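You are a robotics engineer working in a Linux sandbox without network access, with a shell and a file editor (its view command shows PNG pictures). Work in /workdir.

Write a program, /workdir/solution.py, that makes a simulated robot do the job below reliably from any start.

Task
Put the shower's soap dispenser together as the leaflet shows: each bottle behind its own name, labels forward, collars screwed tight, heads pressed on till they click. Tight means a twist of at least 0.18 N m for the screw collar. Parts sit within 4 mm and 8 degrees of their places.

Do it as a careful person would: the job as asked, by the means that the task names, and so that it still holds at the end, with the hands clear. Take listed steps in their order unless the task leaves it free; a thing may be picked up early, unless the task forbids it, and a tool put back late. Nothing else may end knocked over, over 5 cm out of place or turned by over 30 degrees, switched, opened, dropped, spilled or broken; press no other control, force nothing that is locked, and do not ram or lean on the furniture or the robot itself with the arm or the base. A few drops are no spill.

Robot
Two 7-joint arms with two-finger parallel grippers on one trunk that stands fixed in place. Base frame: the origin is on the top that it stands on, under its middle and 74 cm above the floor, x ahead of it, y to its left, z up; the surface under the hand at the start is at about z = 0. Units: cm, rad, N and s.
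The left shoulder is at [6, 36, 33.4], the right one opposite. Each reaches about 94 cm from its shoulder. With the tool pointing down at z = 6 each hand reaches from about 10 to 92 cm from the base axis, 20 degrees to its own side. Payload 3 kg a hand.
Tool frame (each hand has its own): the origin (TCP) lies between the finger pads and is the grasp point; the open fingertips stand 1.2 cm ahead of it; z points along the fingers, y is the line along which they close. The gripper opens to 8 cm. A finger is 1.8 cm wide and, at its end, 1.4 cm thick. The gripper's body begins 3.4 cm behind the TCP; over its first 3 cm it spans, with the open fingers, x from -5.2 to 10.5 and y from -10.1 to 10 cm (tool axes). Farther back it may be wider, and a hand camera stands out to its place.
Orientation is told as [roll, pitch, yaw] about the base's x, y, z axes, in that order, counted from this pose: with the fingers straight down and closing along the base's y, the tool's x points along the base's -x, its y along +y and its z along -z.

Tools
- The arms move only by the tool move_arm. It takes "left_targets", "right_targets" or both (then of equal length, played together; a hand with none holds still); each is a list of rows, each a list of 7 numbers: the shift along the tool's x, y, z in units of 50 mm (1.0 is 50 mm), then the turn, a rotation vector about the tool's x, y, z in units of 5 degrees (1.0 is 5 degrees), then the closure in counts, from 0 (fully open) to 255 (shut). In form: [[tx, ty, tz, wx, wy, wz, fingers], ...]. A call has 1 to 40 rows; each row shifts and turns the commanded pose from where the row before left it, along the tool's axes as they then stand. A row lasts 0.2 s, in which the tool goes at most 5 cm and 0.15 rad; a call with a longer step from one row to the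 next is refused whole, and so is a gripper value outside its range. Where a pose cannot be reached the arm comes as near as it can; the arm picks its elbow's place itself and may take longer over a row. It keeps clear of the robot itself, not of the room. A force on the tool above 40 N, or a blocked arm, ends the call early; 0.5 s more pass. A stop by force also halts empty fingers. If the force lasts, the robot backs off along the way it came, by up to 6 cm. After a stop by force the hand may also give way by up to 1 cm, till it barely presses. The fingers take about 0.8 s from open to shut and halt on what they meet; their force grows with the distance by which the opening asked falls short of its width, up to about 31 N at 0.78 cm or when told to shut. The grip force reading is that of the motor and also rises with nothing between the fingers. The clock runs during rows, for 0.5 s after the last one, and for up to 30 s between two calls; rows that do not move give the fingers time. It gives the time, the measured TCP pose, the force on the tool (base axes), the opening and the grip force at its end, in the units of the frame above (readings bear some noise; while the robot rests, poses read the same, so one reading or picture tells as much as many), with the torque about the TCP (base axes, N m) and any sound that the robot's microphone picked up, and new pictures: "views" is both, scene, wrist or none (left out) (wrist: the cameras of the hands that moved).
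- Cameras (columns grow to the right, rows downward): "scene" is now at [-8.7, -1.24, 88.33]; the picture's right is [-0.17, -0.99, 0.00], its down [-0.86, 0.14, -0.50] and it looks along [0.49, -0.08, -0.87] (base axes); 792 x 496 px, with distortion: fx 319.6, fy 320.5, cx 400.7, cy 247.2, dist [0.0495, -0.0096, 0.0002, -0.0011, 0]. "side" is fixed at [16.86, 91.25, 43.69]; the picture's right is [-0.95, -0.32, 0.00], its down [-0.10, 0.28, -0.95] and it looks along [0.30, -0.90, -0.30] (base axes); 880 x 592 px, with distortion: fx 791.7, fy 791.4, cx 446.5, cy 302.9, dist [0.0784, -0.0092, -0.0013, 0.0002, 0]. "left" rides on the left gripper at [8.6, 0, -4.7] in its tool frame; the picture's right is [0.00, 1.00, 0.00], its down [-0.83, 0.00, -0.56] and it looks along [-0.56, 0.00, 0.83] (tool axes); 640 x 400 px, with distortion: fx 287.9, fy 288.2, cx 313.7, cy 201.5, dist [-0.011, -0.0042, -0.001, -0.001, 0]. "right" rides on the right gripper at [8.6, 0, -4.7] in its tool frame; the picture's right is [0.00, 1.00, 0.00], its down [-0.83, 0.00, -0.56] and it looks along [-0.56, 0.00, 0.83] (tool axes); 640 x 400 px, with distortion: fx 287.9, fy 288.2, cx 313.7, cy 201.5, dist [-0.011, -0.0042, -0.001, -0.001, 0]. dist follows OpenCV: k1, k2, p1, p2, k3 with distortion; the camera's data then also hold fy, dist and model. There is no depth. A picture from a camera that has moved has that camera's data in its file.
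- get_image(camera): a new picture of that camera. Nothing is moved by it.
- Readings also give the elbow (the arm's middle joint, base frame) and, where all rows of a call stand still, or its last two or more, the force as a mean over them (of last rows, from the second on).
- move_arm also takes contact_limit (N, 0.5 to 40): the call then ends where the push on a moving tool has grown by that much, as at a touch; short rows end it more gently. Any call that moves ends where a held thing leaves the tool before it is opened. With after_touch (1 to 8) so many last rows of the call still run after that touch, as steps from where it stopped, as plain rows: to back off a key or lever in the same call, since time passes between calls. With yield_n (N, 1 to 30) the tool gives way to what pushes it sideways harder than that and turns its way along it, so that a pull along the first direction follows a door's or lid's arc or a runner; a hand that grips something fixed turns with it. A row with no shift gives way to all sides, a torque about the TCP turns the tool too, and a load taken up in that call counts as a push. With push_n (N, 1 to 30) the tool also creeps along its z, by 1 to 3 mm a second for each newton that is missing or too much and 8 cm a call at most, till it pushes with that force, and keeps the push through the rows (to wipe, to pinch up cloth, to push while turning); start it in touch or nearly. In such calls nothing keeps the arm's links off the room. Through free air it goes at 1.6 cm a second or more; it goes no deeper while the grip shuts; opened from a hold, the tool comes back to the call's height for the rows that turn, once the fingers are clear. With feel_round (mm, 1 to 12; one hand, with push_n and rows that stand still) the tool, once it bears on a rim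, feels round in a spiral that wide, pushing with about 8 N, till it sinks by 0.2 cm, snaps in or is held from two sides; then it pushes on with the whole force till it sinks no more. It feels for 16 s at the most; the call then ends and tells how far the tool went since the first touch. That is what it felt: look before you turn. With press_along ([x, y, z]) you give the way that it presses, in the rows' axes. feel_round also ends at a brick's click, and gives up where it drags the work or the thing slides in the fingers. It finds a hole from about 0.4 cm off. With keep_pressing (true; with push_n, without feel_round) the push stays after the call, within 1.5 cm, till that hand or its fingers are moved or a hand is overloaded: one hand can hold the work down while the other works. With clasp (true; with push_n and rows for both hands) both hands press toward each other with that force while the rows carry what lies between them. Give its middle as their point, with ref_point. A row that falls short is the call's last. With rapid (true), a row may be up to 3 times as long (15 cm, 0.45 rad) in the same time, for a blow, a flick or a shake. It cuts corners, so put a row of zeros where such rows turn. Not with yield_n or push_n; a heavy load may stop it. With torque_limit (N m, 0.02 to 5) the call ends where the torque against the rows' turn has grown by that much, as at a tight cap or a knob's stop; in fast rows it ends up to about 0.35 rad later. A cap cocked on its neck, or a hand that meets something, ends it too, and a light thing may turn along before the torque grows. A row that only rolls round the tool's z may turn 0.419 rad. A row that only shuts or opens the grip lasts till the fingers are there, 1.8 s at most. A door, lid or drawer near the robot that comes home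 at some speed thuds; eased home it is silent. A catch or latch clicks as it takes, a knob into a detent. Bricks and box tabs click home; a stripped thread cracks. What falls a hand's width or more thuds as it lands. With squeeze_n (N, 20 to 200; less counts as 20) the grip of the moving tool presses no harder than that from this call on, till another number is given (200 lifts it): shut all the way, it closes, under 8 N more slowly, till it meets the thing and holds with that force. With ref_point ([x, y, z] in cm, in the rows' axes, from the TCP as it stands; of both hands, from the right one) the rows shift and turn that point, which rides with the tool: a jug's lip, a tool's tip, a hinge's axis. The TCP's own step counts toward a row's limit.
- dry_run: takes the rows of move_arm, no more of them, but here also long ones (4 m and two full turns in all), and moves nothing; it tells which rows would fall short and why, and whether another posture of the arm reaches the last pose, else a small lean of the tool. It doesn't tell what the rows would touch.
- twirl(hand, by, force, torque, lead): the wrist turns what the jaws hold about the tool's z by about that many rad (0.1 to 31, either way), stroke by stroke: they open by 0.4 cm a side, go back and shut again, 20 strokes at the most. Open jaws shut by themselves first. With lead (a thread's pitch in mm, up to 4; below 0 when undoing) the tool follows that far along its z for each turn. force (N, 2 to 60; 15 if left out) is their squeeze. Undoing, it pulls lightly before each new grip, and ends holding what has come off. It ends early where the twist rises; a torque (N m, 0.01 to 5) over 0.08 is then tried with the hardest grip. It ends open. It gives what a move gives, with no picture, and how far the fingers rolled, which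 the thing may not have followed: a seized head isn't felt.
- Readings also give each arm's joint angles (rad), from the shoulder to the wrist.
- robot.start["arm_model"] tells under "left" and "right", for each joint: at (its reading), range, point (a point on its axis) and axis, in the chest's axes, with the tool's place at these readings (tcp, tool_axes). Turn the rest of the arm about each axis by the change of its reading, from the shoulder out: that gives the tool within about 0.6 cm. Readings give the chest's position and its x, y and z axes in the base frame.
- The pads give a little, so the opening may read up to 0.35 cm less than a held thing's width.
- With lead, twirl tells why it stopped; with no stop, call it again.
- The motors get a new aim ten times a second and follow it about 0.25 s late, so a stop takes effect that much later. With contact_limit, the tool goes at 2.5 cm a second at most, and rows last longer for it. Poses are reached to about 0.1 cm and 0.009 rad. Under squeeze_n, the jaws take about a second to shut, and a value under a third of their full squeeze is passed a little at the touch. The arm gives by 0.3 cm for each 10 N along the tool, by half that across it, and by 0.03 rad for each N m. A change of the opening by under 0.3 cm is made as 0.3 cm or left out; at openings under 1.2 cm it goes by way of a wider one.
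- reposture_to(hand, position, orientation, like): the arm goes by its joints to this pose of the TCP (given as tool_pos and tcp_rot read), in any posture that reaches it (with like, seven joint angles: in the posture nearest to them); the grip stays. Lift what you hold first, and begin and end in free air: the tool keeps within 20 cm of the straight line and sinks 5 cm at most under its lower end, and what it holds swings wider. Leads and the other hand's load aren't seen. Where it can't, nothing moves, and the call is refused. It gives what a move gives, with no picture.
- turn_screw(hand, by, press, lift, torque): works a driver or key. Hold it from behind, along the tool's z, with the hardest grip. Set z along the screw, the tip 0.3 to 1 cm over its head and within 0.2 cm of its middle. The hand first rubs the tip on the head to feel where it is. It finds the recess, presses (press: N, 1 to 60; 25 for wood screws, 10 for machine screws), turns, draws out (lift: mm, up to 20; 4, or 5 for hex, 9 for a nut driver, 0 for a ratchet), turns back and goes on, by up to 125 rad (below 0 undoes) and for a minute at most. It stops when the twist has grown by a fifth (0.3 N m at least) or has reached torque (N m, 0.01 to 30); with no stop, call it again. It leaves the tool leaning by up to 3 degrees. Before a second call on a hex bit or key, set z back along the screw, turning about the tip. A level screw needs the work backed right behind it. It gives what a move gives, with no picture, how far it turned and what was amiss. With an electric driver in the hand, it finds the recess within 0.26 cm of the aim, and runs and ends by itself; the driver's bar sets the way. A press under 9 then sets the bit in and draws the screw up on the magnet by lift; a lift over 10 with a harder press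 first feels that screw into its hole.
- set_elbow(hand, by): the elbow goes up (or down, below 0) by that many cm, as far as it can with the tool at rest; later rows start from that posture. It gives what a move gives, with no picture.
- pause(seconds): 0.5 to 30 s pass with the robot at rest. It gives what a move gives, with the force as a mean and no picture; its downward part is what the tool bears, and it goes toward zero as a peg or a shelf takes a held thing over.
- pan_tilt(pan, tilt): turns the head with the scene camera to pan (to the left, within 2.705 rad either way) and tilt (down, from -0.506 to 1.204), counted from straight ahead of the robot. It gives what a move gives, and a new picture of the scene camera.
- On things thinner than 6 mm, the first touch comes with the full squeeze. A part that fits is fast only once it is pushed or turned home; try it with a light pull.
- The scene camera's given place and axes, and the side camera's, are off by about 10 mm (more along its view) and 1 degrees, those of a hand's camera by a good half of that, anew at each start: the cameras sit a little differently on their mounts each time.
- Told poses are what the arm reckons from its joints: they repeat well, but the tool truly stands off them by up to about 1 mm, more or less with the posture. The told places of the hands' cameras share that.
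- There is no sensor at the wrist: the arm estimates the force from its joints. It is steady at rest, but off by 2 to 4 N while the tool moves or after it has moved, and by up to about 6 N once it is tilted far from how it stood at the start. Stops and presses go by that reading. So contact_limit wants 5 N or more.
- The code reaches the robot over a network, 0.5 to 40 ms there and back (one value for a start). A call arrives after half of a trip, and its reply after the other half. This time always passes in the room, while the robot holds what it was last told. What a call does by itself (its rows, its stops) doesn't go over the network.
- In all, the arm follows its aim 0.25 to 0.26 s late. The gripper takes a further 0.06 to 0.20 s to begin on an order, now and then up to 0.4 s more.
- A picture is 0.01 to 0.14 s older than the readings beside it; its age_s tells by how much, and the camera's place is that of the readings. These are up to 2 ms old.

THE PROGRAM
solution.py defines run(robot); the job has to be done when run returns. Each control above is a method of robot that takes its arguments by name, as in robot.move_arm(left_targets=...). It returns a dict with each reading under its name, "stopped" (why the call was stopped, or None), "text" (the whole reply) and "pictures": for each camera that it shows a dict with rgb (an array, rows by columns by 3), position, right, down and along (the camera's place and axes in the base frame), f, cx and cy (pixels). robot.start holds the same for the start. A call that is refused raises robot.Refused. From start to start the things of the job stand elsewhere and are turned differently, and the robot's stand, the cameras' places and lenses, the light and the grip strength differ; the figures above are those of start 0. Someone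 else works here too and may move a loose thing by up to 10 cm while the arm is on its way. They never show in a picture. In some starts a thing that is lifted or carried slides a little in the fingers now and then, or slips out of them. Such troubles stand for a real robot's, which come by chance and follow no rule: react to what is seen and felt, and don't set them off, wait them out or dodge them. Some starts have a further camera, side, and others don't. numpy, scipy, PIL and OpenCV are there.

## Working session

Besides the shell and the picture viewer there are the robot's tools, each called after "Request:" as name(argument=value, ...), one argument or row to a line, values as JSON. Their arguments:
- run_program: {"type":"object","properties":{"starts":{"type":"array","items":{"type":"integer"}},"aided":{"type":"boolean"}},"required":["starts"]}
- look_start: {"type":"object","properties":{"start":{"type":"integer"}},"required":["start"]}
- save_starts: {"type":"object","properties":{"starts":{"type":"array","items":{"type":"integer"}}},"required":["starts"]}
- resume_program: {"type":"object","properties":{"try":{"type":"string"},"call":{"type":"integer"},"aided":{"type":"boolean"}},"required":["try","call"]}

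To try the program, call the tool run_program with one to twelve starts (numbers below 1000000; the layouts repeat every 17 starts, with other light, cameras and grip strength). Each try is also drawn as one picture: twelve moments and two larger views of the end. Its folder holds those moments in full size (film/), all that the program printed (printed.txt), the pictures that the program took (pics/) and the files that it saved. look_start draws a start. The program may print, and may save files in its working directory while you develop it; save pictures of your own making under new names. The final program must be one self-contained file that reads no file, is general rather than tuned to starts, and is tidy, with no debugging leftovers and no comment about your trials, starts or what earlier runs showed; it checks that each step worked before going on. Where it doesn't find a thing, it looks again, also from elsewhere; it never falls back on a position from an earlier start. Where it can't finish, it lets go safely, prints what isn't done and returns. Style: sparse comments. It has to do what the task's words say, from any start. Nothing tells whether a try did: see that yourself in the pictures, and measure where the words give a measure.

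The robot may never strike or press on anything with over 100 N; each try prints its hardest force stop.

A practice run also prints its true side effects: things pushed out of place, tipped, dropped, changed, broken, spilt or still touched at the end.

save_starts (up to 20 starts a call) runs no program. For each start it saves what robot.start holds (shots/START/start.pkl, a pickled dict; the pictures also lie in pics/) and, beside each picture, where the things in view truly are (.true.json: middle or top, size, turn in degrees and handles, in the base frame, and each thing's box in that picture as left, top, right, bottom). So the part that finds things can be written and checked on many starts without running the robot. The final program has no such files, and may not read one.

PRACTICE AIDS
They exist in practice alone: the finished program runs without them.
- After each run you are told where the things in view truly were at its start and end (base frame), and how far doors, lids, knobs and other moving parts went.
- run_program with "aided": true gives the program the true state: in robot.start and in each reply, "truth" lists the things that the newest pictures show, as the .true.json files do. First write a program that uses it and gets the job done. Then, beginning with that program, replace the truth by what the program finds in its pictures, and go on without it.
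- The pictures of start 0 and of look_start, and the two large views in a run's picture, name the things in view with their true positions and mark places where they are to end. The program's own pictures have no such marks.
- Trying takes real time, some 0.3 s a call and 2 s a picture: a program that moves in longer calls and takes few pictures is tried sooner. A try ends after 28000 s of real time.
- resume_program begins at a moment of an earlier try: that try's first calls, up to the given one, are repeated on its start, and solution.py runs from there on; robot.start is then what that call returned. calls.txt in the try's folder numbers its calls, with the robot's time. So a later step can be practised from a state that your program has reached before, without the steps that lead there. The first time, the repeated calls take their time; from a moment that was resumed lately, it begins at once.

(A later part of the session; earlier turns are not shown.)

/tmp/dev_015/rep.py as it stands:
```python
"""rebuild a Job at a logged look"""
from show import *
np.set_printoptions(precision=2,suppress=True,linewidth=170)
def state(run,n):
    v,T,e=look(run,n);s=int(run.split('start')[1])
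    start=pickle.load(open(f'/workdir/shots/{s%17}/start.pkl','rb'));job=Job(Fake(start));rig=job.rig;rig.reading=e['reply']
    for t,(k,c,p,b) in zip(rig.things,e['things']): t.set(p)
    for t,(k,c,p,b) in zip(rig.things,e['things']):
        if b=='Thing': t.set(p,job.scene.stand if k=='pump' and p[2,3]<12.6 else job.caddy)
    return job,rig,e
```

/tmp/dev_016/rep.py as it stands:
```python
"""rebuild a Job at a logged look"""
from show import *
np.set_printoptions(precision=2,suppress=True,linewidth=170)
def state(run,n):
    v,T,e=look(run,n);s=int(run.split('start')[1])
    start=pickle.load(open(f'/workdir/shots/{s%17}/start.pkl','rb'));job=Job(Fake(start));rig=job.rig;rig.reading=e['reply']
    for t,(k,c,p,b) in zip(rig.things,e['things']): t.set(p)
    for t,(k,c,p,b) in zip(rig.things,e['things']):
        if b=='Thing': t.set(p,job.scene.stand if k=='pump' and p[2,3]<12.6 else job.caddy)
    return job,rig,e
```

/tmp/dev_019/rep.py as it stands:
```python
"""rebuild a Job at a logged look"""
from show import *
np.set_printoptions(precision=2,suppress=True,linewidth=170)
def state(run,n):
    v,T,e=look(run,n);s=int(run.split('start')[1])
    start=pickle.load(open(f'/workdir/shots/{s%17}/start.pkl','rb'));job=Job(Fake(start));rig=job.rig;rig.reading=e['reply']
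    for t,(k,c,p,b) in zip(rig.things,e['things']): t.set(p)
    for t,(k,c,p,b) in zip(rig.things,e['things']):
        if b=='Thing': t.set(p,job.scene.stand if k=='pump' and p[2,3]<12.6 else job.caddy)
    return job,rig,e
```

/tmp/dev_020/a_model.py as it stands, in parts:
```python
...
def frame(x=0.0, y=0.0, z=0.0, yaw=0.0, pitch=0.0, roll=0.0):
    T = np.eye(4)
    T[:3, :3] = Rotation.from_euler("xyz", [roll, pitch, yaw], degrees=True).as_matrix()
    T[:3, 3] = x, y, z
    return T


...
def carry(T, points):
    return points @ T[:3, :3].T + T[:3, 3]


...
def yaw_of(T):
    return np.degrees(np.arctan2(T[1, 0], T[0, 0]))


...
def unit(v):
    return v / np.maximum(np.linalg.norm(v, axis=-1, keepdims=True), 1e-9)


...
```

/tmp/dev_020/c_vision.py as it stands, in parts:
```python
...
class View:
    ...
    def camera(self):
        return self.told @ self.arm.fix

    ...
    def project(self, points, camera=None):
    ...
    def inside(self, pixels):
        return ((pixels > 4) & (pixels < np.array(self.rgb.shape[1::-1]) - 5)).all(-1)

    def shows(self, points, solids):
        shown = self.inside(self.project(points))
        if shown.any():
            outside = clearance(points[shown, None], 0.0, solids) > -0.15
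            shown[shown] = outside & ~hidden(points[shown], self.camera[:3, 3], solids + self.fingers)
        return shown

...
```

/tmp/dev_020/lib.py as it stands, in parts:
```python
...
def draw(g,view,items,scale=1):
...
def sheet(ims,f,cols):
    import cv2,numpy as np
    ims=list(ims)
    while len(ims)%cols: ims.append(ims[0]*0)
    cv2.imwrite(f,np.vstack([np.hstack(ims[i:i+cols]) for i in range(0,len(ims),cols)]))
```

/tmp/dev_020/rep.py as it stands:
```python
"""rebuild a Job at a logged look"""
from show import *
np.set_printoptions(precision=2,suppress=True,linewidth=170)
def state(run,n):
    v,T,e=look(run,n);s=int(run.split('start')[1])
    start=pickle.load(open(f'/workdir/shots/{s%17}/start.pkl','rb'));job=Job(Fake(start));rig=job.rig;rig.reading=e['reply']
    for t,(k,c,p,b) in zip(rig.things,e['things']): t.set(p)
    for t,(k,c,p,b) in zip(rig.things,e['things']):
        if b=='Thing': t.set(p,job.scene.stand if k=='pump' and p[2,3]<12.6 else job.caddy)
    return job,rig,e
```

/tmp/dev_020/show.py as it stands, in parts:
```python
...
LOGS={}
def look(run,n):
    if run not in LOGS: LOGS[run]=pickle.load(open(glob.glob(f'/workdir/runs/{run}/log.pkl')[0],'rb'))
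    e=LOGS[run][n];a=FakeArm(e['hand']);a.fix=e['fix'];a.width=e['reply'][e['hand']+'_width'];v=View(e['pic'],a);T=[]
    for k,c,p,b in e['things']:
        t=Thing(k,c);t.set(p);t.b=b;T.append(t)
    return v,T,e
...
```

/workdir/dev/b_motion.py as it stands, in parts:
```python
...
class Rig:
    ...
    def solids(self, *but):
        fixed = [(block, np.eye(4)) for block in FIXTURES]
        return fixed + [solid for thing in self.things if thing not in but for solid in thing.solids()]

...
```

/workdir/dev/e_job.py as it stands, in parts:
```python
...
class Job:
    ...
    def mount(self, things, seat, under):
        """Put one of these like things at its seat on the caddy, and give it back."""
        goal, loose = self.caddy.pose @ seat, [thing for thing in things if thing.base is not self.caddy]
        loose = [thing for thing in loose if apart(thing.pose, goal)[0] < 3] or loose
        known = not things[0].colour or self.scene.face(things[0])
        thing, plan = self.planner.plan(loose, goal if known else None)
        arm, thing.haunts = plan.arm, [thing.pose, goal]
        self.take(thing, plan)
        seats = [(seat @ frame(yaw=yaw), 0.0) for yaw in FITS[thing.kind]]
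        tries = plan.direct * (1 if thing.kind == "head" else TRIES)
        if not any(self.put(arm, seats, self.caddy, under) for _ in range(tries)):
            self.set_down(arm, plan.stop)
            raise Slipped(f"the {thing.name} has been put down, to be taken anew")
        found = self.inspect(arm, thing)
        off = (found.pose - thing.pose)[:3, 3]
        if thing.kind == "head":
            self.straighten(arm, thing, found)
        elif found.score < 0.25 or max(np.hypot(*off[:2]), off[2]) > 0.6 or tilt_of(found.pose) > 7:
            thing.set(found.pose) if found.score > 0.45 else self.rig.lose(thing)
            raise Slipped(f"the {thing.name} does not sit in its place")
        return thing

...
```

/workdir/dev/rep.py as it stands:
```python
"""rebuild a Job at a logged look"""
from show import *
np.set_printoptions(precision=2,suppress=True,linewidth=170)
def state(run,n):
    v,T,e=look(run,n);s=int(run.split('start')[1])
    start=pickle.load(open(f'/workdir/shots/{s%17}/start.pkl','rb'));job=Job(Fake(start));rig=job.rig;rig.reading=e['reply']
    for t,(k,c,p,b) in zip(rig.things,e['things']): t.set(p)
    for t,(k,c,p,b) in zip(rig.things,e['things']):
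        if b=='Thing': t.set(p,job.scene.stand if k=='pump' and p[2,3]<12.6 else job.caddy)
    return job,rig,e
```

Request:
run_program(
  starts=[1,3,4,7,9,10,12,14],
  aided=true,
)

```text
start 1: the program ran to its end; ended at 201 s after 89 calls; force stops 0; side effects: none; picture: runs/020_start1/film.png
truly, at the start (base frame, cm): dispenser caddy middle [58.0, 5.6, 1.8], turned 179.0 degrees; drip tray middle [15.8, 4.4, 1.1], turned 80.0 degrees; green dispenser bottle middle [26.1, 30.4, 6.1], turned -93.0 degrees; dip pump middle [48.1, -14.0, 8.8], turned -62.0 degrees; orange dispenser bottle middle [37.2, 37.5, 6.1], turned -14.0 degrees; dip pump middle [50.9, -19.3, 8.8], turned -62.0 degrees; blue dispenser bottle middle [36.8, 22.7, 6.1], turned 96.0 degrees; dip pump middle [53.7, -24.7, 8.8], turned -62.0 degrees; screw collar middle [26.9, 2.0, 1.0], turned 118.0 degrees; pump head middle [31.4, -4.2, 1.1], turned -114.0 degrees; screw collar middle [37.9, -12.4, 1.0], turned 99.0 degrees; pump head middle [27.6, -10.4, 1.1], turned -71.0 degrees; screw collar middle [34.6, -22.7, 1.0], turned 60.0 degrees; pump head middle [15.5, -11.3, 1.1], turned -123.0 degrees; leaflet middle [62.1, 39.5, 13.3], turned -91.0 degrees; pump stand middle [50.9, -19.3, 6.1], turned -62.0 degrees
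truly, at the end (base frame, cm): dispenser caddy middle [58.0, 5.6, 1.8], turned 179.0 degrees; drip tray middle [15.8, 4.4, 1.1], turned 80.0 degrees; green dispenser bottle middle [26.1, 30.4, 6.1], turned -93.0 degrees; dip pump middle [48.1, -14.0, 8.8], turned -62.0 degrees; orange dispenser bottle middle [37.2, 37.5, 6.1], turned -14.0 degrees; dip pump middle [50.9, -19.3, 8.8], turned -62.0 degrees; blue dispenser bottle middle [36.8, 22.7, 6.1], turned 96.0 degrees; dip pump middle [53.7, -24.7, 8.8], turned -62.0 degrees; screw collar middle [26.9, 2.0, 1.0], turned 118.0 degrees; pump head middle [31.4, -4.2, 1.1], turned -114.0 degrees; screw collar middle [37.9, -12.4, 1.0], turned 99.0 degrees; pump head middle [27.6, -10.4, 1.1], turned -71.0 degrees; screw collar middle [34.6, -22.7, 1.0], turned 60.0 degrees; pump head middle [15.5, -11.3, 1.1], turned -123.0 degrees
Not done: finding the things; the names on the caddy cannot be read

start 3: the program ran to its end; ended at 841 s after 411 calls; force stops 0; side effects: none; picture: runs/020_start3/film.png
truly, at the start (base frame, cm): dispenser caddy middle [44.6, 0.2, 1.8], turned -9.0 degrees; drip tray middle [15.7, 8.3, 1.1], turned -133.0 degrees; green dispenser bottle middle [38.8, 35.8, 6.1], turned -146.0 degrees; dip pump middle [41.1, -13.8, 8.8], turned -90.0 degrees; orange dispenser bottle middle [31.1, 25.2, 6.1], turned -65.0 degrees; dip pump middle [41.1, -19.8, 8.8], turned -90.0 degrees; blue dispenser bottle middle [42.4, 23.7, 6.1], turned -84.0 degrees; dip pump middle [41.1, -25.8, 8.8], turned -90.0 degrees; screw collar middle [26.9, -3.7, 1.0], turned 87.0 degrees; pump head middle [16.8, -4.8, 1.1], turned -70.0 degrees; screw collar middle [27.0, -11.4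, 1.0], turned 87.0 degrees; pump head middle [13.5, -13.5, 1.1], turned -105.0 degrees; screw collar middle [28.8, -24.9, 1.0], turned 61.0 degrees; pump head middle [11.7, -18.2, 1.1], turned -87.0 degrees; leaflet middle [60.3, 35.9, 13.3], turned -82.0 degrees; pump stand middle [41.1, -19.8, 6.1], turned -90.0 degrees
truly, at the end (base frame, cm): dispenser caddy middle [44.6, 0.2, 1.8], turned -9.0 degrees; drip tray middle [44.1, -3.2, 3.9], turned 172.0 degrees; green dispenser bottle middle [38.8, 35.8, 6.1], turned -146.0 degrees; dip pump middle [41.1, -13.8, 8.8], turned -90.0 degrees; orange dispenser bottle middle [45.1, 2.9, 7.1], turned -8.0 degrees; dip pump middle [45.0, 2.9, 9.8], turned -69.0 degrees; blue dispenser bottle middle [42.4, 23.7, 6.1], turned -84.0 degrees; dip pump middle [48.8, -24.5, 0.9], turned 7.0 degrees; screw collar middle [25.6, 23.5, 1.7], turned -162.0 degrees; pump head middle [16.8, -4.8, 1.1], turned -68.0 degrees; screw collar middle [27.0, -11.4, 1.0], turned 87.0 degrees; pump head middle [13.5, -13.5, 1.1], turned -105.0 degrees; screw collar middle [28.8, -24.9, 1.0], turned 61.0 degrees; pump head middle [11.7, -18.2, 1.1], turned -87.0 degrees
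Not done: putting the collar in its place, and what comes after it; the collar is nowhere to be seen

start 4: the program ran to its end; ended at 753 s after 384 calls; force stops 0; side effects: none; picture: runs/020_start4/film.png
truly, at the start (base frame, cm): dispenser caddy middle [39.5, -15.0, 1.8], turned -90.0 degrees; drip tray middle [25.7, -17.1, 1.1], turned 86.0 degrees; green dispenser bottle middle [44.6, 14.6, 6.1], turned 123.0 degrees; dip pump middle [50.2, -35.8, 8.8], turned -95.0 degrees; orange dispenser bottle middle [36.4, 14.7, 6.1], turned -99.0 degrees; dip pump middle [49.7, -41.8, 8.8], turned -95.0 degrees; blue dispenser bottle middle [31.9, 5.4, 6.1], turned -58.0 degrees; dip pump middle [49.2, -47.8, 8.8], turned -95.0 degrees; screw collar middle [32.8, -31.9, 1.0], turned -3.0 degrees; pump head middle [21.5, -31.6, 1.1], turned -119.0 degrees; screw collar middle [40.7, -37.2, 1.0], turned 98.0 degrees; pump head middle [26.5, -37.4, 1.1], turned -73.0 degrees; screw collar middle [38.5, -44.1, 1.0], turned 94.0 degrees; pump head middle [26.7, -47.0, 1.1], turned -93.0 degrees; leaflet middle [64.4, 1.1, 13.3], turned -100.0 degrees; pump stand middle [49.7, -41.8, 6.1], turned -95.0 degrees
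truly, at the end (base frame, cm): dispenser caddy middle [39.5, -15.0, 1.8], turned -90.0 degrees; drip tray middle [36.1, -15.1, 3.9], turned 90.0 degrees; green dispenser bottle middle [44.6, 14.6, 6.1], turned 123.0 degrees; dip pump middle [50.2, -35.8, 8.8], turned -95.0 degrees; orange dispenser bottle middle [36.4, 14.7, 6.1], turned -99.0 degrees; dip pump middle [42.3, -22.8, 9.8], turned -61.0 degrees; blue dispenser bottle middle [42.3, -22.8, 7.1], turned -91.0 degrees; dip pump middle [37.4, -37.3, 0.9], turned -36.0 degrees; screw collar middle [36.4, -18.5, 5.1], turned -52.0 degrees; pump head middle [21.5, -31.6, 1.1], turned -119.0 degrees; screw collar middle [40.7, -37.2, 1.0], turned 97.0 degrees; pump head middle [26.5, -37.4, 1.1], turned -73.0 degrees; screw collar middle [38.5, -44.1, 1.0], turned 94.0 degrees; pump head middle [26.7, -47.0, 1.1], turned -93.0 degrees
Not done: putting the collar in its place, and what comes after it; the collar is nowhere to be seen

start 7: the program ran to its end; ended at 838 s after 433 calls; force stops 0; side effects: none; picture: runs/020_start7/film.png
truly, at the start (base frame, cm): dispenser caddy middle [39.0, 9.7, 1.8], turned 127.0 degrees; drip tray middle [18.8, 11.5, 1.1], turned -84.0 degrees; green dispenser bottle middle [49.6, 43.1, 6.1], turned -100.0 degrees; dip pump middle [44.6, -10.3, 8.8], turned -73.0 degrees; orange dispenser bottle middle [26.0, 28.9, 6.1], turned -138.0 degrees; dip pump middle [46.4, -16.0, 8.8], turned -73.0 degrees; blue dispenser bottle middle [50.7, 33.4, 6.1], turned -139.0 degrees; dip pump middle [48.2, -21.8, 8.8], turned -73.0 degrees; screw collar middle [35.0, -8.0, 1.0], turned 85.0 degrees; pump head middle [15.9, -3.2, 1.1], turned -90.0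 degrees; screw collar middle [35.6, -15.8, 1.0], turned -38.0 degrees; pump head middle [28.5, -15.5, 1.1], turned -61.0 degrees; screw collar middle [34.2, -24.6, 1.0], turned 28.0 degrees; pump head middle [13.7, -9.3, 1.1], turned -61.0 degrees; leaflet middle [67.7, 39.1, 13.3], turned -94.0 degrees; pump stand middle [46.4, -16.0, 6.1], turned -73.0 degrees
truly, at the end (base frame, cm): 
Not done: putting the collar in its place, and what comes after it; it fails again and again

start 9: the program ran to its end; ended at 787 s after 416 calls; force stops 0; side effects: none; picture: runs/020_start9/film.png
truly, at the start (base frame, cm): dispenser caddy middle [54.9, 3.4, 1.8], turned -6.0 degrees; drip tray middle [29.6, 15.7, 1.1], turned -67.0 degrees; green dispenser bottle middle [44.2, 40.9, 6.1], turned 52.0 degrees; dip pump middle [44.5, -11.7, 8.8], turned -80.0 degrees; orange dispenser bottle middle [25.7, 30.1, 6.1], turned -99.0 degrees; dip pump middle [45.5, -17.6, 8.8], turned -80.0 degrees; blue dispenser bottle middle [47.9, 22.4, 6.1], turned 172.0 degrees; dip pump middle [46.5, -23.5, 8.8], turned -80.0 degrees; screw collar middle [35.3, -2.8, 1.0], turned 98.0 degrees; pump head middle [25.7, -1.4, 1.1], turned -56.0 degrees; screw collar middle [35.1, -13.0, 1.0], turned 72.0 degrees; pump head middle [20.6, -12.6, 1.1], turned 168.0 degrees; screw collar middle [35.4, -24.9, 1.0], turned 55.0 degrees; pump head middle [16.3, -21.3, 1.1], turned 54.0 degrees; leaflet middle [65.3, 40.7, 13.3], turned -85.0 degrees; pump stand middle [45.5, -17.6, 6.1], turned -80.0 degrees
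truly, at the end (base frame, cm): dispenser caddy middle [54.9, 3.4, 1.8], turned -6.0 degrees; drip tray middle [54.5, 0.0, 3.9], turned 175.0 degrees; green dispenser bottle middle [47.4, 7.0, 7.1], turned -6.0 degrees; dip pump middle [44.5, -11.7, 8.8], turned -80.0 degrees; orange dispenser bottle middle [25.7, 30.1, 6.1], turned -99.0 degrees; dip pump middle [45.5, -17.6, 8.8], turned -80.0 degrees; blue dispenser bottle middle [47.9, 22.4, 6.1], turned 172.0 degrees; dip pump middle [39.5, 2.5, 2.7], turned 113.0 degrees; screw collar middle [35.3, -2.8, 1.0], turned 98.0 degrees; pump head middle [25.7, -1.4, 1.1], turned -56.0 degrees; screw collar middle [35.1, -13.0, 1.0], turned 72.0 degrees; pump head middle [20.6, -12.6, 1.1], turned 168.0 degrees; screw collar middle [35.4, -24.9, 1.0], turned 55.0 degrees; pump head middle [16.3, -21.3, 1.1], turned 54.0 degrees
Not done: putting the pump in its place, and what comes after it; the pump is nowhere to be seen

start 10: the program ran to its end; ended at 925 s after 471 calls; force stops 0; side effects: none; picture: runs/020_start10/film.png
truly, at the start (base frame, cm): dispenser caddy middle [39.7, 1.5, 1.8], turned -175.0 degrees; drip tray middle [28.0, -14.5, 1.1], turned 179.0 degrees; green dispenser bottle middle [39.6, 24.1, 6.1], turned -122.0 degrees; dip pump middle [50.7, -23.6, 8.8], turned -88.0 degrees; orange dispenser bottle middle [17.8, 8.1, 6.1], turned -138.0 degrees; dip pump middle [51.0, -29.6, 8.8], turned -88.0 degrees; blue dispenser bottle middle [30.6, 13.9, 6.1], turned 126.0 degrees; dip pump middle [51.2, -35.6, 8.8], turned -88.0 degrees; screw collar middle [40.4, -26.0, 1.0], turned -82.0 degrees; pump head middle [20.7, -24.0, 1.1], turned -62.0 degrees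; screw collar middle [31.6, -25.5, 1.0], turned -95.0 degrees; pump head middle [13.4, -24.0, 1.1], turned -76.0 degrees; screw collar middle [34.0, -36.4, 1.0], turned 121.0 degrees; pump head middle [26.1, -38.8, 1.1], turned -89.0 degrees; leaflet middle [67.5, 19.6, 13.3], turned -100.0 degrees; pump stand middle [51.0, -29.6, 6.1], turned -88.0 degrees
truly, at the end (base frame, cm): dispenser caddy middle [39.7, 1.5, 1.8], turned -175.0 degrees; drip tray middle [39.4, 4.9, 3.9], turned -175.0 degrees; green dispenser bottle middle [47.6, -0.6, 7.1], turned -176.0 degrees; dip pump middle [50.7, -23.6, 8.8], turned -88.0 degrees; orange dispenser bottle middle [17.8, 8.1, 6.1], turned -138.0 degrees; dip pump middle [47.6, -0.7, 9.8], turned -54.0 degrees; blue dispenser bottle middle [30.6, 13.9, 6.1], turned 126.0 degrees; dip pump middle [29.5, -29.6, 0.9], turned -99.0 degrees; screw collar middle [47.6, -0.6, 13.6], turned -63.0 degrees; pump head middle [38.7, -1.3, 2.1], turned -151.0 degrees; screw collar middle [31.6, -25.5, 1.0], turned -95.0 degrees; pump head middle [13.4, -24.0, 1.1], turned -76.0 degrees; screw collar middle [34.0, -36.4, 1.0], turned 121.0 degrees; pump head middle [26.1, -38.8, 1.1], turned -89.0 degrees
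Not done: putting the head in its place, and what comes after it; the head is nowhere to be seen

start 12: the program ran to its end; ended at 410 s after 167 calls; force stops 0; side effects: none; picture: runs/020_start12/film.png
truly, at the start (base frame, cm): dispenser caddy middle [33.4, 7.7, 1.8], turned 178.0 degrees; drip tray middle [14.8, -17.4, 1.1], turned -69.0 degrees; green dispenser bottle middle [45.5, 39.9, 6.1], turned -152.0 degrees; dip pump middle [51.8, -6.1, 8.8], turned -80.0 degrees; orange dispenser bottle middle [20.5, 33.0, 6.1], turned 77.0 degrees; dip pump middle [52.9, -12.0, 8.8], turned -80.0 degrees; blue dispenser bottle middle [32.9, 35.0, 6.1], turned 178.0 degrees; dip pump middle [54.0, -17.9, 8.8], turned -80.0 degrees; screw collar middle [37.8, -7.6, 1.0], turned -172.0 degrees; pump head middle [28.8, -5.8, 1.1], turned -90.0 degrees; screw collar middle [36.2, -14.4, 1.0], turned 62.0 degrees; pump head middle [27.0, -12.6, 1.1], turned -63.0 degrees; screw collar middle [43.1, -23.4, 1.0], turned 128.0 degrees; pump head middle [31.3, -26.3, 1.1], turned -114.0 degrees; leaflet middle [67.7, 26.4, 13.3], turned -86.0 degrees; pump stand middle [52.9, -12.0, 6.1], turned -80.0 degrees
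truly, at the end (base frame, cm): dispenser caddy middle [33.4, 7.7, 1.8], turned 178.0 degrees; drip tray middle [33.6, 11.1, 3.9], turned 178.0 degrees; green dispenser bottle middle [43.4, -4.1, 4.1], turned -178.0 degrees; dip pump middle [51.8, -6.1, 8.8], turned -80.0 degrees; orange dispenser bottle middle [20.5, 33.0, 6.1], turned 77.0 degrees; dip pump middle [52.9, -12.0, 8.8], turned -80.0 degrees; blue dispenser bottle middle [32.9, 35.0, 6.1], turned 178.0 degrees; dip pump middle [54.0, -17.9, 8.8], turned -80.0 degrees; screw collar middle [37.8, -7.6, 1.0], turned -172.0 degrees; pump head middle [28.8, -5.8, 1.1], turned -90.0 degrees; screw collar middle [36.2, -14.4, 1.0], turned 62.0 degrees; pump head middle [27.0, -12.6, 1.1], turned -63.0 degrees; screw collar middle [43.1, -23.4, 1.0], turned 128.0 degrees; pump head middle [31.3, -26.3, 1.1], turned -114.0 degrees
Not done: putting the green bottle in its place, and what comes after it; it fails again and again

start 14: the program ran to its end; ended at 748 s after 377 calls; force stops 0; side effects: none; picture: runs/020_start14/film.png
truly, at the start (base frame, cm): dispenser caddy middle [41.4, 2.1, 1.8], turned -80.0 degrees; drip tray middle [23.5, -3.1, 1.1], turned 87.0 degrees; green dispenser bottle middle [53.2, 29.1, 6.1], turned -2.0 degrees; dip pump middle [46.1, -24.9, 8.8], turned -92.0 degrees; orange dispenser bottle middle [21.2, 15.0, 6.1], turned -134.0 degrees; dip pump middle [45.9, -30.9, 8.8], turned -92.0 degrees; blue dispenser bottle middle [42.9, 26.4, 6.1], turned 78.0 degrees; dip pump middle [45.7, -36.9, 8.8], turned -92.0 degrees; screw collar middle [32.7, -15.0, 1.0], turned 62.0 degrees; pump head middle [14.9, -6.7, 1.1], turned -71.0 degrees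; screw collar middle [31.6, -25.5, 1.0], turned 78.0 degrees; pump head middle [12.4, -14.9, 1.1], turned -70.0 degrees; screw collar middle [34.8, -35.2, 1.0], turned 78.0 degrees; pump head middle [14.6, -23.1, 1.1], turned -126.0 degrees; pump stand middle [45.9, -30.9, 6.1], turned -92.0 degrees; leaflet middle [69.6, 26.4, 13.3], turned -88.0 degrees
truly, at the end (base frame, cm): dispenser caddy middle [41.4, 2.1, 1.8], turned -80.0 degrees; drip tray middle [38.0, 1.5, 3.9], turned -80.0 degrees; green dispenser bottle middle [42.7, 10.2, 7.1], turned -80.0 degrees; dip pump middle [46.1, -24.9, 8.8], turned -92.0 degrees; orange dispenser bottle middle [21.2, 15.0, 6.1], turned -134.0 degrees; dip pump middle [42.6, 10.2, 9.8], turned -50.0 degrees; blue dispenser bottle middle [42.9, 26.4, 6.1], turned 78.0 degrees; dip pump middle [16.4, -23.6, 0.9], turned -11.0 degrees; screw collar middle [31.1, 5.1, 1.7], turned -168.0 degrees; pump head middle [14.9, -6.7, 1.1], turned -71.0 degrees; screw collar middle [31.6, -25.5, 1.0], turned 78.0 degrees; pump head middle [12.4, -14.9, 1.1], turned -70.0 degrees; screw collar middle [34.8, -35.2, 1.0], turned 78.0 degrees; pump head middle [13.6, -22.7, 1.1], turned -138.0 degrees
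Not done: putting the collar in its place, and what comes after it; the collar is nowhere to be seen
```

```bash
cd /workdir; for s in 3 4 7 9 10 12 14; do echo "=== $s"; grep -E "DROP|PRINT|FOUND|> take|COLUMN|Error|force on|REFUSED" runs/020_start$s/log.txt | sed -E 's/^\[ *[0-9.]+ //; s/ has slipped out of.*/ slipped/; s/has been put down, to be taken anew/put down/' | grep -v slipped | cut -c1-110 | awk '{k=$0; sub(/^c[0-9]+\] /,"",k); if(k==last) next; last=k; print}' | tail -n +3 | head -24; done
```

```text
=== 3
c84] DROP orange bottle [34.9 17.  15.1] f 0.34
c90]   FOUND orange bottle centre [24.4 10.6  2.5] tilt 90
c97]   FOUND orange bottle centre [24.3 10.6  2.5] tilt 90
c97] > take orange bottle left cost 10.9 at [29.  12.9  2.5] lean 27 tilt 90 rel -63 w 5.0 direct False
c117]   FOUND orange bottle centre [23.2  9.6  2.5] tilt 90
c123] > take orange bottle left cost 11.5 at [27.7 12.2  2.5] lean 27 tilt 90 rel -63 w 5.0 direct False
c149] PRINT the orange bottle put down
c153] > take orange bottle right cost 2.7 at [21.9 14.9  0. ] lean 0 tilt 0 rel 0 w 5.0 direct True
c183] > take pump left cost 3.0 at [ 41.1 -26.   12.2] lean 0 tilt 0 rel 0 w 1.12 direct True
c200] DROP pump [ 42.  -15.9  25.1] f 0.35
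c206]   FOUND pump centre [ 48.6 -27.    1.9] tilt 65
c212]   FOUND pump centre [ 49.2 -28.    0.6] tilt 85
c212] > take pump left cost 2.9 at [ 41.  -19.8  12.2] lean 0 tilt 0 rel 0 w 1.12 direct True
c238] > take collar left cost 2.9 at [26.8 -3.7  0. ] lean 0 tilt 0 rel 0 w 3.35 direct True
c253] DROP collar [26.3 -3.5 13.1] f 0.0
c259]   FOUND collar centre [18.2  0.9  1. ] tilt 180
c265]   FOUND collar centre [18.2  1.   1. ] tilt 180
c265] > take collar left cost 34.8 at [18.2  1.   1.9] lean 18 tilt 180 rel 162 w 3.35 direct False
c283]   FOUND collar centre [23.7 -6.2  1. ] tilt 180
c289] > take collar left cost 34.9 at [23.7 -6.2  1.9] lean 18 tilt 180 rel 162 w 3.35 direct False
c313] PRINT the collar put down
c330]   FOUND collar centre [26.9 -8.3  4.2] tilt 6
c346]   FOUND collar centre [26.1 -9.4  5.3] tilt 90
c356]   FOUND collar centre [ 29.2 -22.8   5.3] tilt 90
=== 4
c95] DROP blue bottle [31.5  3.9 15. ] f 0.04
c101]   FOUND blue bottle centre [22.1 -6.8  2.5] tilt 90
c108] > take blue bottle left cost 12.4 at [24.7 -2.3  2.5] lean 18 tilt 90 rel -72 w 5.0 direct False
c134] PRINT the blue bottle put down
c143]   FOUND blue bottle centre [21.6  6.7  2.5] tilt 90
c143] > take blue bottle left cost 7.7 at [19.  11.3  2.5] lean 36 tilt 90 rel -54 w 5.0 direct False
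c157] REFUSED reposture_to it found no way there; nothing moved {'position': [22.06, 5.97, 15.7], 'orientation
c159] REFUSED reposture_to it found no way there; nothing moved {'position': [22.06, 5.97, 22.0], 'orientation
c161] REFUSED reposture_to it found no way there; nothing moved {'position': [22.06, 5.97, 30.0], 'orientation
c163] PRINT the left hand did not get where it was to go
c164] REFUSED reposture_to it found no way there; nothing moved {'position': [22.06, 6.03, 15.7], 'orientation
c166] REFUSED reposture_to it found no way there; nothing moved {'position': [22.06, 6.03, 52.0], 'orientation
c180] PRINT the blue bottle put down
c192] > take blue bottle right cost 2.6 at [22.1  6.   0. ] lean 0 tilt 0 rel 0 w 5.0 direct True
c222] > take pump right cost 2.9 at [ 49.2 -47.9  12.2] lean 0 tilt 0 rel 0 w 1.12 direct True
c236] DROP pump [ 46.3 -36.5  30.9] f 0.45
c242]   FOUND pump centre [ 40.  -35.1   0.6] tilt 85
c248]   FOUND pump centre [ 40.1 -35.    0.6] tilt 85
c248] > take pump right cost 2.9 at [ 49.9 -41.7  12.2] lean 0 tilt 0 rel 0 w 1.12 direct True
c274] > take collar left cost 2.6 at [ 32.9 -31.9   0. ] lean 0 tilt 0 rel 0 w 3.35 direct True
c292] DROP collar [ 36.5 -24.   20.1] f 0.48
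c298]   FOUND collar centre [ 37.5 -42.7   4.1] tilt 8
c320]   FOUND collar centre [ 38.8 -34.1   4.3] tilt 5
c356]   FOUND collar centre [ 40.  -35.7   5.3] tilt 90
=== 7
c106] DROP blue bottle [43.4 25.8 14.9] f 0.41
c112]   FOUND blue bottle centre [51.3 32.3  2.5] tilt 90
c118] > take blue bottle left cost 24.1 at [47.3 29.   2.5] lean 0 tilt 90 rel 90 w 5.0 direct False
c144] PRINT the blue bottle put down
c154]   FOUND blue bottle centre [ 37.  -38.3   2.5] tilt 90
c154] > take blue bottle right cost 7.6 at [ 37.  -33.1   2.5] lean 54 tilt 90 rel -36 w 5.0 direct False
c181] PRINT the blue bottle put down
c189] > take blue bottle right cost 4.0 at [ 37.1 -39.    0. ] lean 15 tilt 0 rel 15 w 5.0 direct True
c215] > take pump right cost 3.0 at [ 48.2 -21.9  12.2] lean 0 tilt 0 rel 0 w 1.12 direct True
c229] DROP pump [33.8  8.9 30.9] f 0.85
c235]   FOUND pump centre [ 35.1 -14.2   3.2] tilt 40
c243]   FOUND pump centre [41.1 33.5  0.7] tilt 86
c249] > take pump right cost 2.9 at [ 46.4 -16.1  12.2] lean 0 tilt 0 rel 0 w 1.12 direct True
c275] > take collar left cost 4.1 at [35.  -8.2  0. ] lean 15 tilt 0 rel 15 w 3.35 direct True
c293] DROP collar [35.3 -8.   8.5] f 0.0
c301]   FOUND collar centre [39.3 -5.7  1. ] tilt 180
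c311] PRINT no hand can take the collar from where it seems to be
c323]   FOUND collar centre [39.3 -5.7  1. ] tilt 180
c323] PRINT no hand can take the collar from where it seems to be
c335]   FOUND collar centre [39.3 -5.7  1. ] tilt 180
c335] PRINT no hand can take the collar from where it seems to be
c347]   FOUND collar centre [39.3 -5.7  1. ] tilt 180
c347] PRINT no hand can take the collar from where it seems to be
c359]   FOUND collar centre [39.3 -5.8  1. ] tilt 180
=== 9
c89] DROP green bottle [45.  41.9  7. ] f 0.0
c97]   FOUND green bottle centre [49.2 49.   2.5] tilt 90
c104]   FOUND green bottle centre [49.2 48.9  2.5] tilt 90
c104] > take green bottle left cost 24.5 at [46.3 44.6  2.5] lean 0 tilt 90 rel 90 w 5.0 direct False
c129] PRINT the green bottle put down
c138]   FOUND green bottle centre [31.7 14.6  2.5] tilt 90
c138] > take green bottle right cost 14.7 at [36.3 12.   2.5] lean 9 tilt 90 rel -81 w 5.0 direct False
c164] PRINT the green bottle put down
c173]   FOUND green bottle centre [31.6 14.1  2.5] tilt 90
c173] > take green bottle right cost 13.7 at [34.2  9.6  2.5] lean 18 tilt 90 rel -72 w 5.0 direct False
c196] PRINT the green bottle put down
c205]   FOUND green bottle centre [30.2 14.6  2.5] tilt 90
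c205] > take green bottle right cost 12.4 at [25.7 12.1  2.5] lean 27 tilt 90 rel 63 w 5.0 direct False
c229] PRINT the green bottle put down
c255] > take green bottle right cost 2.7 at [22. 12.  0.] lean 0 tilt 0 rel 0 w 5.0 direct True
c292] > take pump right cost 3.0 at [ 46.4 -23.5  12.2] lean 0 tilt 0 rel 0 w 1.12 direct True
c306] DROP pump [47.5  3.8 30.8] f 0.9
c312]   FOUND pump centre [ 36.2 -12.4   3.2] tilt 40
c322]   FOUND pump centre [61.5 -3.8  4.2] tilt 85
c335]   FOUND pump centre [41.   2.8  3.1] tilt 43
c351]   FOUND pump centre [68.5 14.   0.6] tilt 85
c367]   FOUND pump centre [ 35.  -14.5   3.2] tilt 40
c379]   FOUND pump centre [42.4  3.5  4.2] tilt 85
c387]   FOUND pump centre [71.6 15.3  0.6] tilt 85
=== 10
c92] DROP green bottle [40.5 25.8  7.1] f 0.0
c101]   FOUND green bottle centre [46.2 33.5  2.5] tilt 90
c107]   FOUND green bottle centre [46.2 33.6  2.5] tilt 90
c107] > take green bottle left cost 7.5 at [43.  29.5  2.5] lean 54 tilt 90 rel -36 w 5.0 direct False
c135] PRINT the green bottle put down
c153] > take green bottle right cost 3.5 at [43.2 23.9  0. ] lean 0 tilt 0 rel 0 w 5.0 direct False
c178] PRINT the green bottle put down
c182] > take green bottle right cost 2.7 at [43.2 23.9  0. ] lean 0 tilt 0 rel 0 w 5.0 direct True
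c208] > take pump right cost 2.9 at [ 51.2 -35.7  12.2] lean 0 tilt 0 rel 0 w 1.12 direct True
c222] DROP pump [ 51.7 -34.3  30.9] f 0.04
c228]   FOUND pump centre [ 25.9 -29.    0.6] tilt 85
c234]   FOUND pump centre [ 26.  -29.1   0.6] tilt 85
c234] > take pump right cost 2.9 at [ 51.1 -29.6  12.2] lean 0 tilt 0 rel 0 w 1.12 direct True
c260] > take collar left cost 2.4 at [ 40.3 -25.9   0. ] lean 0 tilt 0 rel 0 w 3.35 direct True
c278] DROP collar [ 38.4 -23.4   9.8] f 0.0
c286]   FOUND collar centre [ 37.9 -23.7   0. ] tilt 0
c294] > take collar left cost 2.2 at [ 37.9 -23.7   0. ] lean 0 tilt 0 rel 0 w 3.35 direct True
c320] > take head left cost 5.6 at [ 22.  -23.3   0. ] lean 15 tilt 0 rel 15 w 2.15 direct True
c333] DROP head [45.  -3.9 20.5] f 0.86
c339]   FOUND head centre [38.5 -3.   4.7] tilt 90
c351]   FOUND head centre [ 28.5 -35.4   4.7] tilt 90
c369]   FOUND head centre [60.4 23.5  5. ] tilt 90
c379]   FOUND head centre [60.8 16.9  4.7] tilt 90
c379] PRINT no hand can take the head from where it seems to be
=== 12
c93] DROP green bottle [41.2  9.5 15. ] f 0.86
c99]   FOUND green bottle centre [43.2 -3.5  4. ] tilt 114
c105]   FOUND green bottle centre [43.3 -3.3  4.5] tilt 116
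c105] PRINT no hand can take the green bottle from where it seems to be
c111]   FOUND green bottle centre [43.3 -3.3  4.5] tilt 116
c111] PRINT no hand can take the green bottle from where it seems to be
c117]   FOUND green bottle centre [43.3 -3.2  4.5] tilt 116
c117] PRINT no hand can take the green bottle from where it seems to be
c123]   FOUND green bottle centre [43.3 -3.3  4.5] tilt 116
c123] PRINT no hand can take the green bottle from where it seems to be
c129]   FOUND green bottle centre [43.3 -3.2  4.5] tilt 116
c129] PRINT no hand can take the green bottle from where it seems to be
c135]   FOUND green bottle centre [43.3 -3.2  4.5] tilt 116
c135] PRINT no hand can take the green bottle from where it seems to be
c141]   FOUND green bottle centre [43.3 -3.2  4.5] tilt 116
c141] PRINT no hand can take the green bottle from where it seems to be
c147]   FOUND green bottle centre [43.3 -3.2  4.5] tilt 116
c147] PRINT no hand can take the green bottle from where it seems to be
c153]   FOUND green bottle centre [43.3 -3.3  4.5] tilt 116
c153] PRINT no hand can take the green bottle from where it seems to be
c159]   FOUND green bottle centre [43.3 -3.2  4.5] tilt 116
c159] PRINT no hand can take the green bottle from where it seems to be
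c165]   FOUND green bottle centre [43.3 -3.2  4.5] tilt 116
c165] PRINT no hand can take the green bottle from where it seems to be
=== 14
c59]   FOUND tray centre [ 22.3 -10.    0. ] tilt 0
c59] > take tray left cost 4.8 at [ 22.3 -10.    0. ] lean 0 tilt 0 rel 0 w 3.8 direct True
c83] > take green bottle left cost 2.4 at [53.3 29.1  0. ] lean 0 tilt 0 rel 0 w 5.0 direct True
c98] DROP green bottle [53.3 30.  13.8] f 0.0
c104]   FOUND green bottle centre [52.7 36.5  2.5] tilt 90
c110] > take green bottle left cost 24.2 at [50.8 31.7  2.5] lean 0 tilt 90 rel 90 w 5.0 direct False
c135] PRINT the green bottle put down
c144]   FOUND green bottle centre [25.8  0.   2.5] tilt 90
c144] > take green bottle left cost 11.1 at [31.   0.   2.5] lean 27 tilt 90 rel -63 w 5.0 direct False
c170] PRINT the green bottle put down
c176] > take green bottle left cost 4.4 at [37. 42.  0.] lean 15 tilt 0 rel 15 w 5.0 direct True
c210] > take pump right cost 3.0 at [ 45.7 -37.1  12.2] lean 0 tilt 0 rel 0 w 1.12 direct True
c226] DROP pump [ 45.1 -21.4  30.8] f 0.33
c232]   FOUND pump centre [ 21.7 -15.    0.6] tilt 85
c238]   FOUND pump centre [ 21.8 -15.    0.6] tilt 85
c238] > take pump right cost 3.0 at [ 46.  -31.1  12.2] lean 0 tilt 0 rel 0 w 1.12 direct True
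c264] > take collar left cost 2.4 at [ 32.7 -15.1   0. ] lean 0 tilt 0 rel 0 w 3.35 direct True
c281] DROP collar [ 35.  -10.4  20. ] f 0.18
c291]   FOUND collar centre [ 34.3 -34.3   4. ] tilt 4
c312]   FOUND collar centre [ 30.6 -23.4   4.2] tilt 6
c325]   FOUND pump centre [70.8  8.6  0.6] tilt 85
c335]   FOUND pump centre [71.4  4.3  0.6] tilt 85
c337]   FOUND collar centre [ 32.  -26.6   4.2] tilt 3
c348]   FOUND head centre [ 14.6 -23.8   1. ] tilt 180
```

```bash
cd /workdir/dev && tail -8 ../runs/020_start1/log.txt | cut -c1-200; python - <<'E'
from show import *
look('020_start1',0);L=LOGS['020_start1'];print(len(L))
sheet([e['pic']['rgb'][...,::-1] if 0 else draw(globals(),look('020_start1',n)[0],[],1) for n,e in list(enumerate(L))[-9:]],'/workdir/v/a.png',3)
E
```

```text
[  88.3 c39] > search 4 views ['leaflet'][]
[  97.9 c43] > search 1 views ['leaflet'][('leaflet', [62.1, 39.5, 13.3], -91.0, 0)]
[  97.9 c43] > search 4 views ['leaflet'][('leaflet', [62.1, 39.5, 13.3], -91.0, 0)]
[ 107.5 c46] > search 1 views ['leaflet'][]
[ 107.5 c46] > search 4 views ['leaflet'][]
[ 116.7 c49] > search 1 views ['leaflet'][('leaflet', [62.1, 39.5, 13.3], -91.0, 0)]
[ 193.8 c86] PRINT Not done: finding the things; the names on the caddy cannot be read
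[ 201.1 c89] cpu 35
25
```

View /workdir/v/a.png

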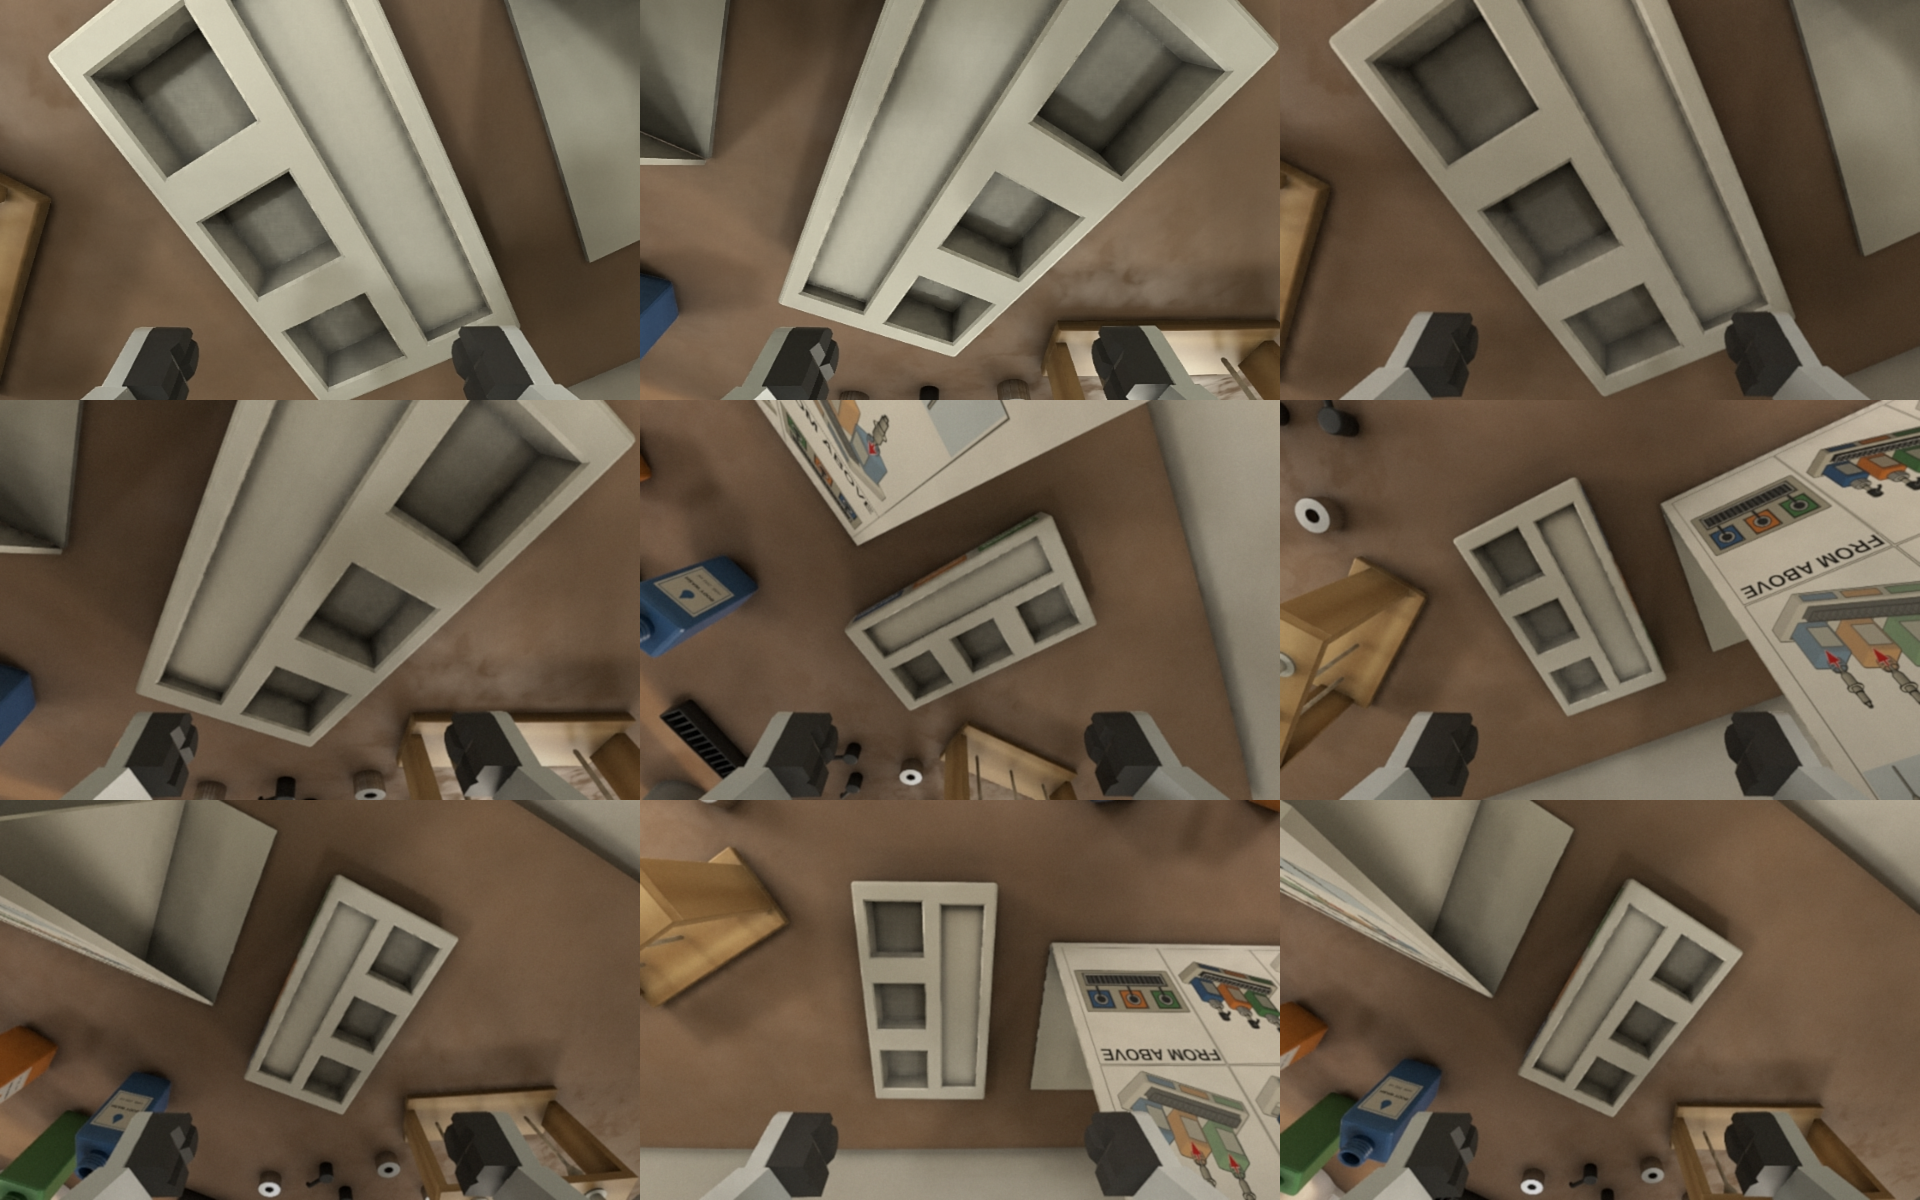

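```bash
cd /workdir/dev && cat > t39.py <<'E'
from rep import *
run='020_start1';job,rig,e=state(run,24);sc=job.scene;L=LOGS[run]
print([(k,None if p is None else (p[:3,3].round(1),round(yaw_of(p)))) for k,c,p,b in e['things'][:3]])
if len(e['things'])<len(rig.things): print('leaflet removed')
for n in range(len(L)):
    v,T,e=look(run,n);v.arm.fix=L[-1]['fix'] if L[-1]['hand']==e['hand'] else [x for x in L if x['hand']==e['hand']][-1]['fix']
    cad=[t for t in T if t.kind=='caddy'][0].pose; cad=sc.caddy.pose
    lf=[t for t in T if t.kind=='leaflet']
    face=cad@frame(0,-6.5,2);w=unit(v.camera[:3,3]-face[:3,3])@-face[:3,1]
    pts=carry(cad,np.array([(x,-6.5,2) for x in np.linspace(-10,10,15)]))
    print(n,e['hand'],'facing',round(w,2),'shown',v.shows(pts,rig.solids()).mean().round(2),'leaflet',lf and lf[0].pose is not None, v.camera[:3,3])
E
python t39.py
```

```text
[('caddy', (array([58. ,  5.6,  0. ]), 179)), ('leaflet', (array([61.5, 39.6,  0. ]), -91)), ('stand', (array([ 50.9, -19.4,   0. ]), 118))]
0 left facing 0.12 shown 0.0 leaflet False [21.42 19.62 47.07]
1 left facing 0.16 shown 0.0 leaflet False [47.44 19.69 47.15]
2 right facing -0.5 shown 0.0 leaflet False [ 21.68 -20.26  47.18]
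3 right facing -0.57 shown 0.0 leaflet False [ 47.7  -20.22  47.22]
4 right facing -0.35 shown 0.0 leaflet True [49.46  0.95 31.14]
5 right facing 0.11 shown 0.0 leaflet True [55.19 15.29 31.19]
6 right facing -0.34 shown 0.0 leaflet True [66.39  1.14 31.08]
7 left facing -0.35 shown 0.0 leaflet True [49.3   0.88 31.05]
8 left facing 0.13 shown 0.0 leaflet True [57.65 15.77 31.01]
9 left facing -0.34 shown 0.0 leaflet True [66.39  1.06 30.95]
10 left facing -0.45 shown 0.0 leaflet False [40.46 -8.82 39.77]
11 left facing -0.39 shown 0.0 leaflet False [23.51 -8.9  39.73]
12 left facing -0.4 shown 0.0 leaflet False [64.13 -4.94 39.8 ]
13 left facing 0.48 shown 0.13 leaflet False [34.49 37.66 41.15]
14 right facing -0.75 shown 0.0 leaflet False [ 34.74 -38.31  41.18]
15 left facing 0.54 shown 0.67 leaflet False [47.55 37.62 39.76]
16 left facing -0.26 shown 0.0 leaflet True [53.53  7.96 16.81]
17 left facing -0.14 shown 0.0 leaflet True [64.94  9.79 15.13]
18 right facing -0.27 shown 0.0 leaflet True [53.75  7.79 16.91]
19 right facing -0.15 shown 0.0 leaflet True [64.93  9.73 15.28]
20 right facing 0.23 shown 1.0 leaflet True [63.92 18.85 30.86]
21 right facing 0.04 shown 0.0 leaflet True [47.27 13.52 30.82]
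22 right facing 0.06 shown 0.0 leaflet True [68.78 13.66 30.82]
23 right facing -0.12 shown 0.0 leaflet True [46.11  8.39 30.9 ]
24 right facing 0.09 shown 0.0 leaflet True [68.35 14.54 30.81]
```

```bash
cd /workdir/dev && cat > t40.py <<'E'
"""crops round a true place: t40 run:x,y,z:firstcall:count ..."""
from show import *
ims=[]
for a in sys.argv[1:]:
    run,p,c0,cnt=a.split(':');p=np.array(eval(p),float);look(run,0);got=[]
    for n,e in enumerate(LOGS[run]):
        if e['call']<int(c0): continue
        v,T,_=look(run,n);px=v.project(p);d=np.linalg.norm(v.camera[:3,3]-p)
        if v.inside(px) and len(got)<int(cnt):
            w=int(288*7/d);im=cv2.copyMakeBorder(draw(globals(),v,[],1),200,200,200,200,cv2.BORDER_CONSTANT);x,y=px.astype(int)+200
            im=cv2.resize(im[y-w:y+w,x-w:x+w],(240,240),interpolation=cv2.INTER_CUBIC);cv2.putText(im,f'{run[9:]}:{n} d{d:.0f}',(3,14),0,.5,(0,255,0));got.append(im)
    ims+=got+[np.zeros((240,240,3),np.uint8)]*(int(cnt)-len(got))
sheet(ims,'/workdir/v/a.png',int(cnt))
E
python t40.py 020_start3:25.6,23.5,1.7:313:6 020_start14:31.1,5.1,1.7:285:6 020_start4:36.4,-18.5,5.1:294:6 020_start10:38.7,-1.3,2.1:335:6 020_start9:39.5,2.5,2.7:308:6; grep -E "release|examine|lose|slipped" ../runs/020_start3/log.txt | tail -12 | cut -c1-130
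```

```text
[ 459.7 c259] > examine collar [18.2  0.9  1.9] tilt 180
[ 509.6 c279] > lose collar [18.1  1.1 14.3]
[ 510.7 c280] PRINT the collar has slipped out of the left hand
[ 517.9 c283] > examine collar [23.7 -6.2  1.9] tilt 180
[ 573.6 c311] > release tcp z 2.00 over seat -0.11 tilt 110 floor 0.0
[ 576.3 c313] > lose collar [25.2 23.1  2.2]
[ 576.3 c313] > examine collar [25.2 23.1  2.2] tilt 110
[ 608.6 c330] > examine collar [26.9 -8.2  3.2] tilt 6
[ 644.0 c346] > examine collar [ 26.4 -10.3   5.3] tilt 90
[ 671.9 c356] > examine collar [ 29.1 -23.8   5.3] tilt 90
[ 722.4 c371] > examine collar [ 27.6 -13.8   3.4] tilt 5
[ 758.7 c385] > examine collar [41.5 -8.3  1.2] tilt 45
```

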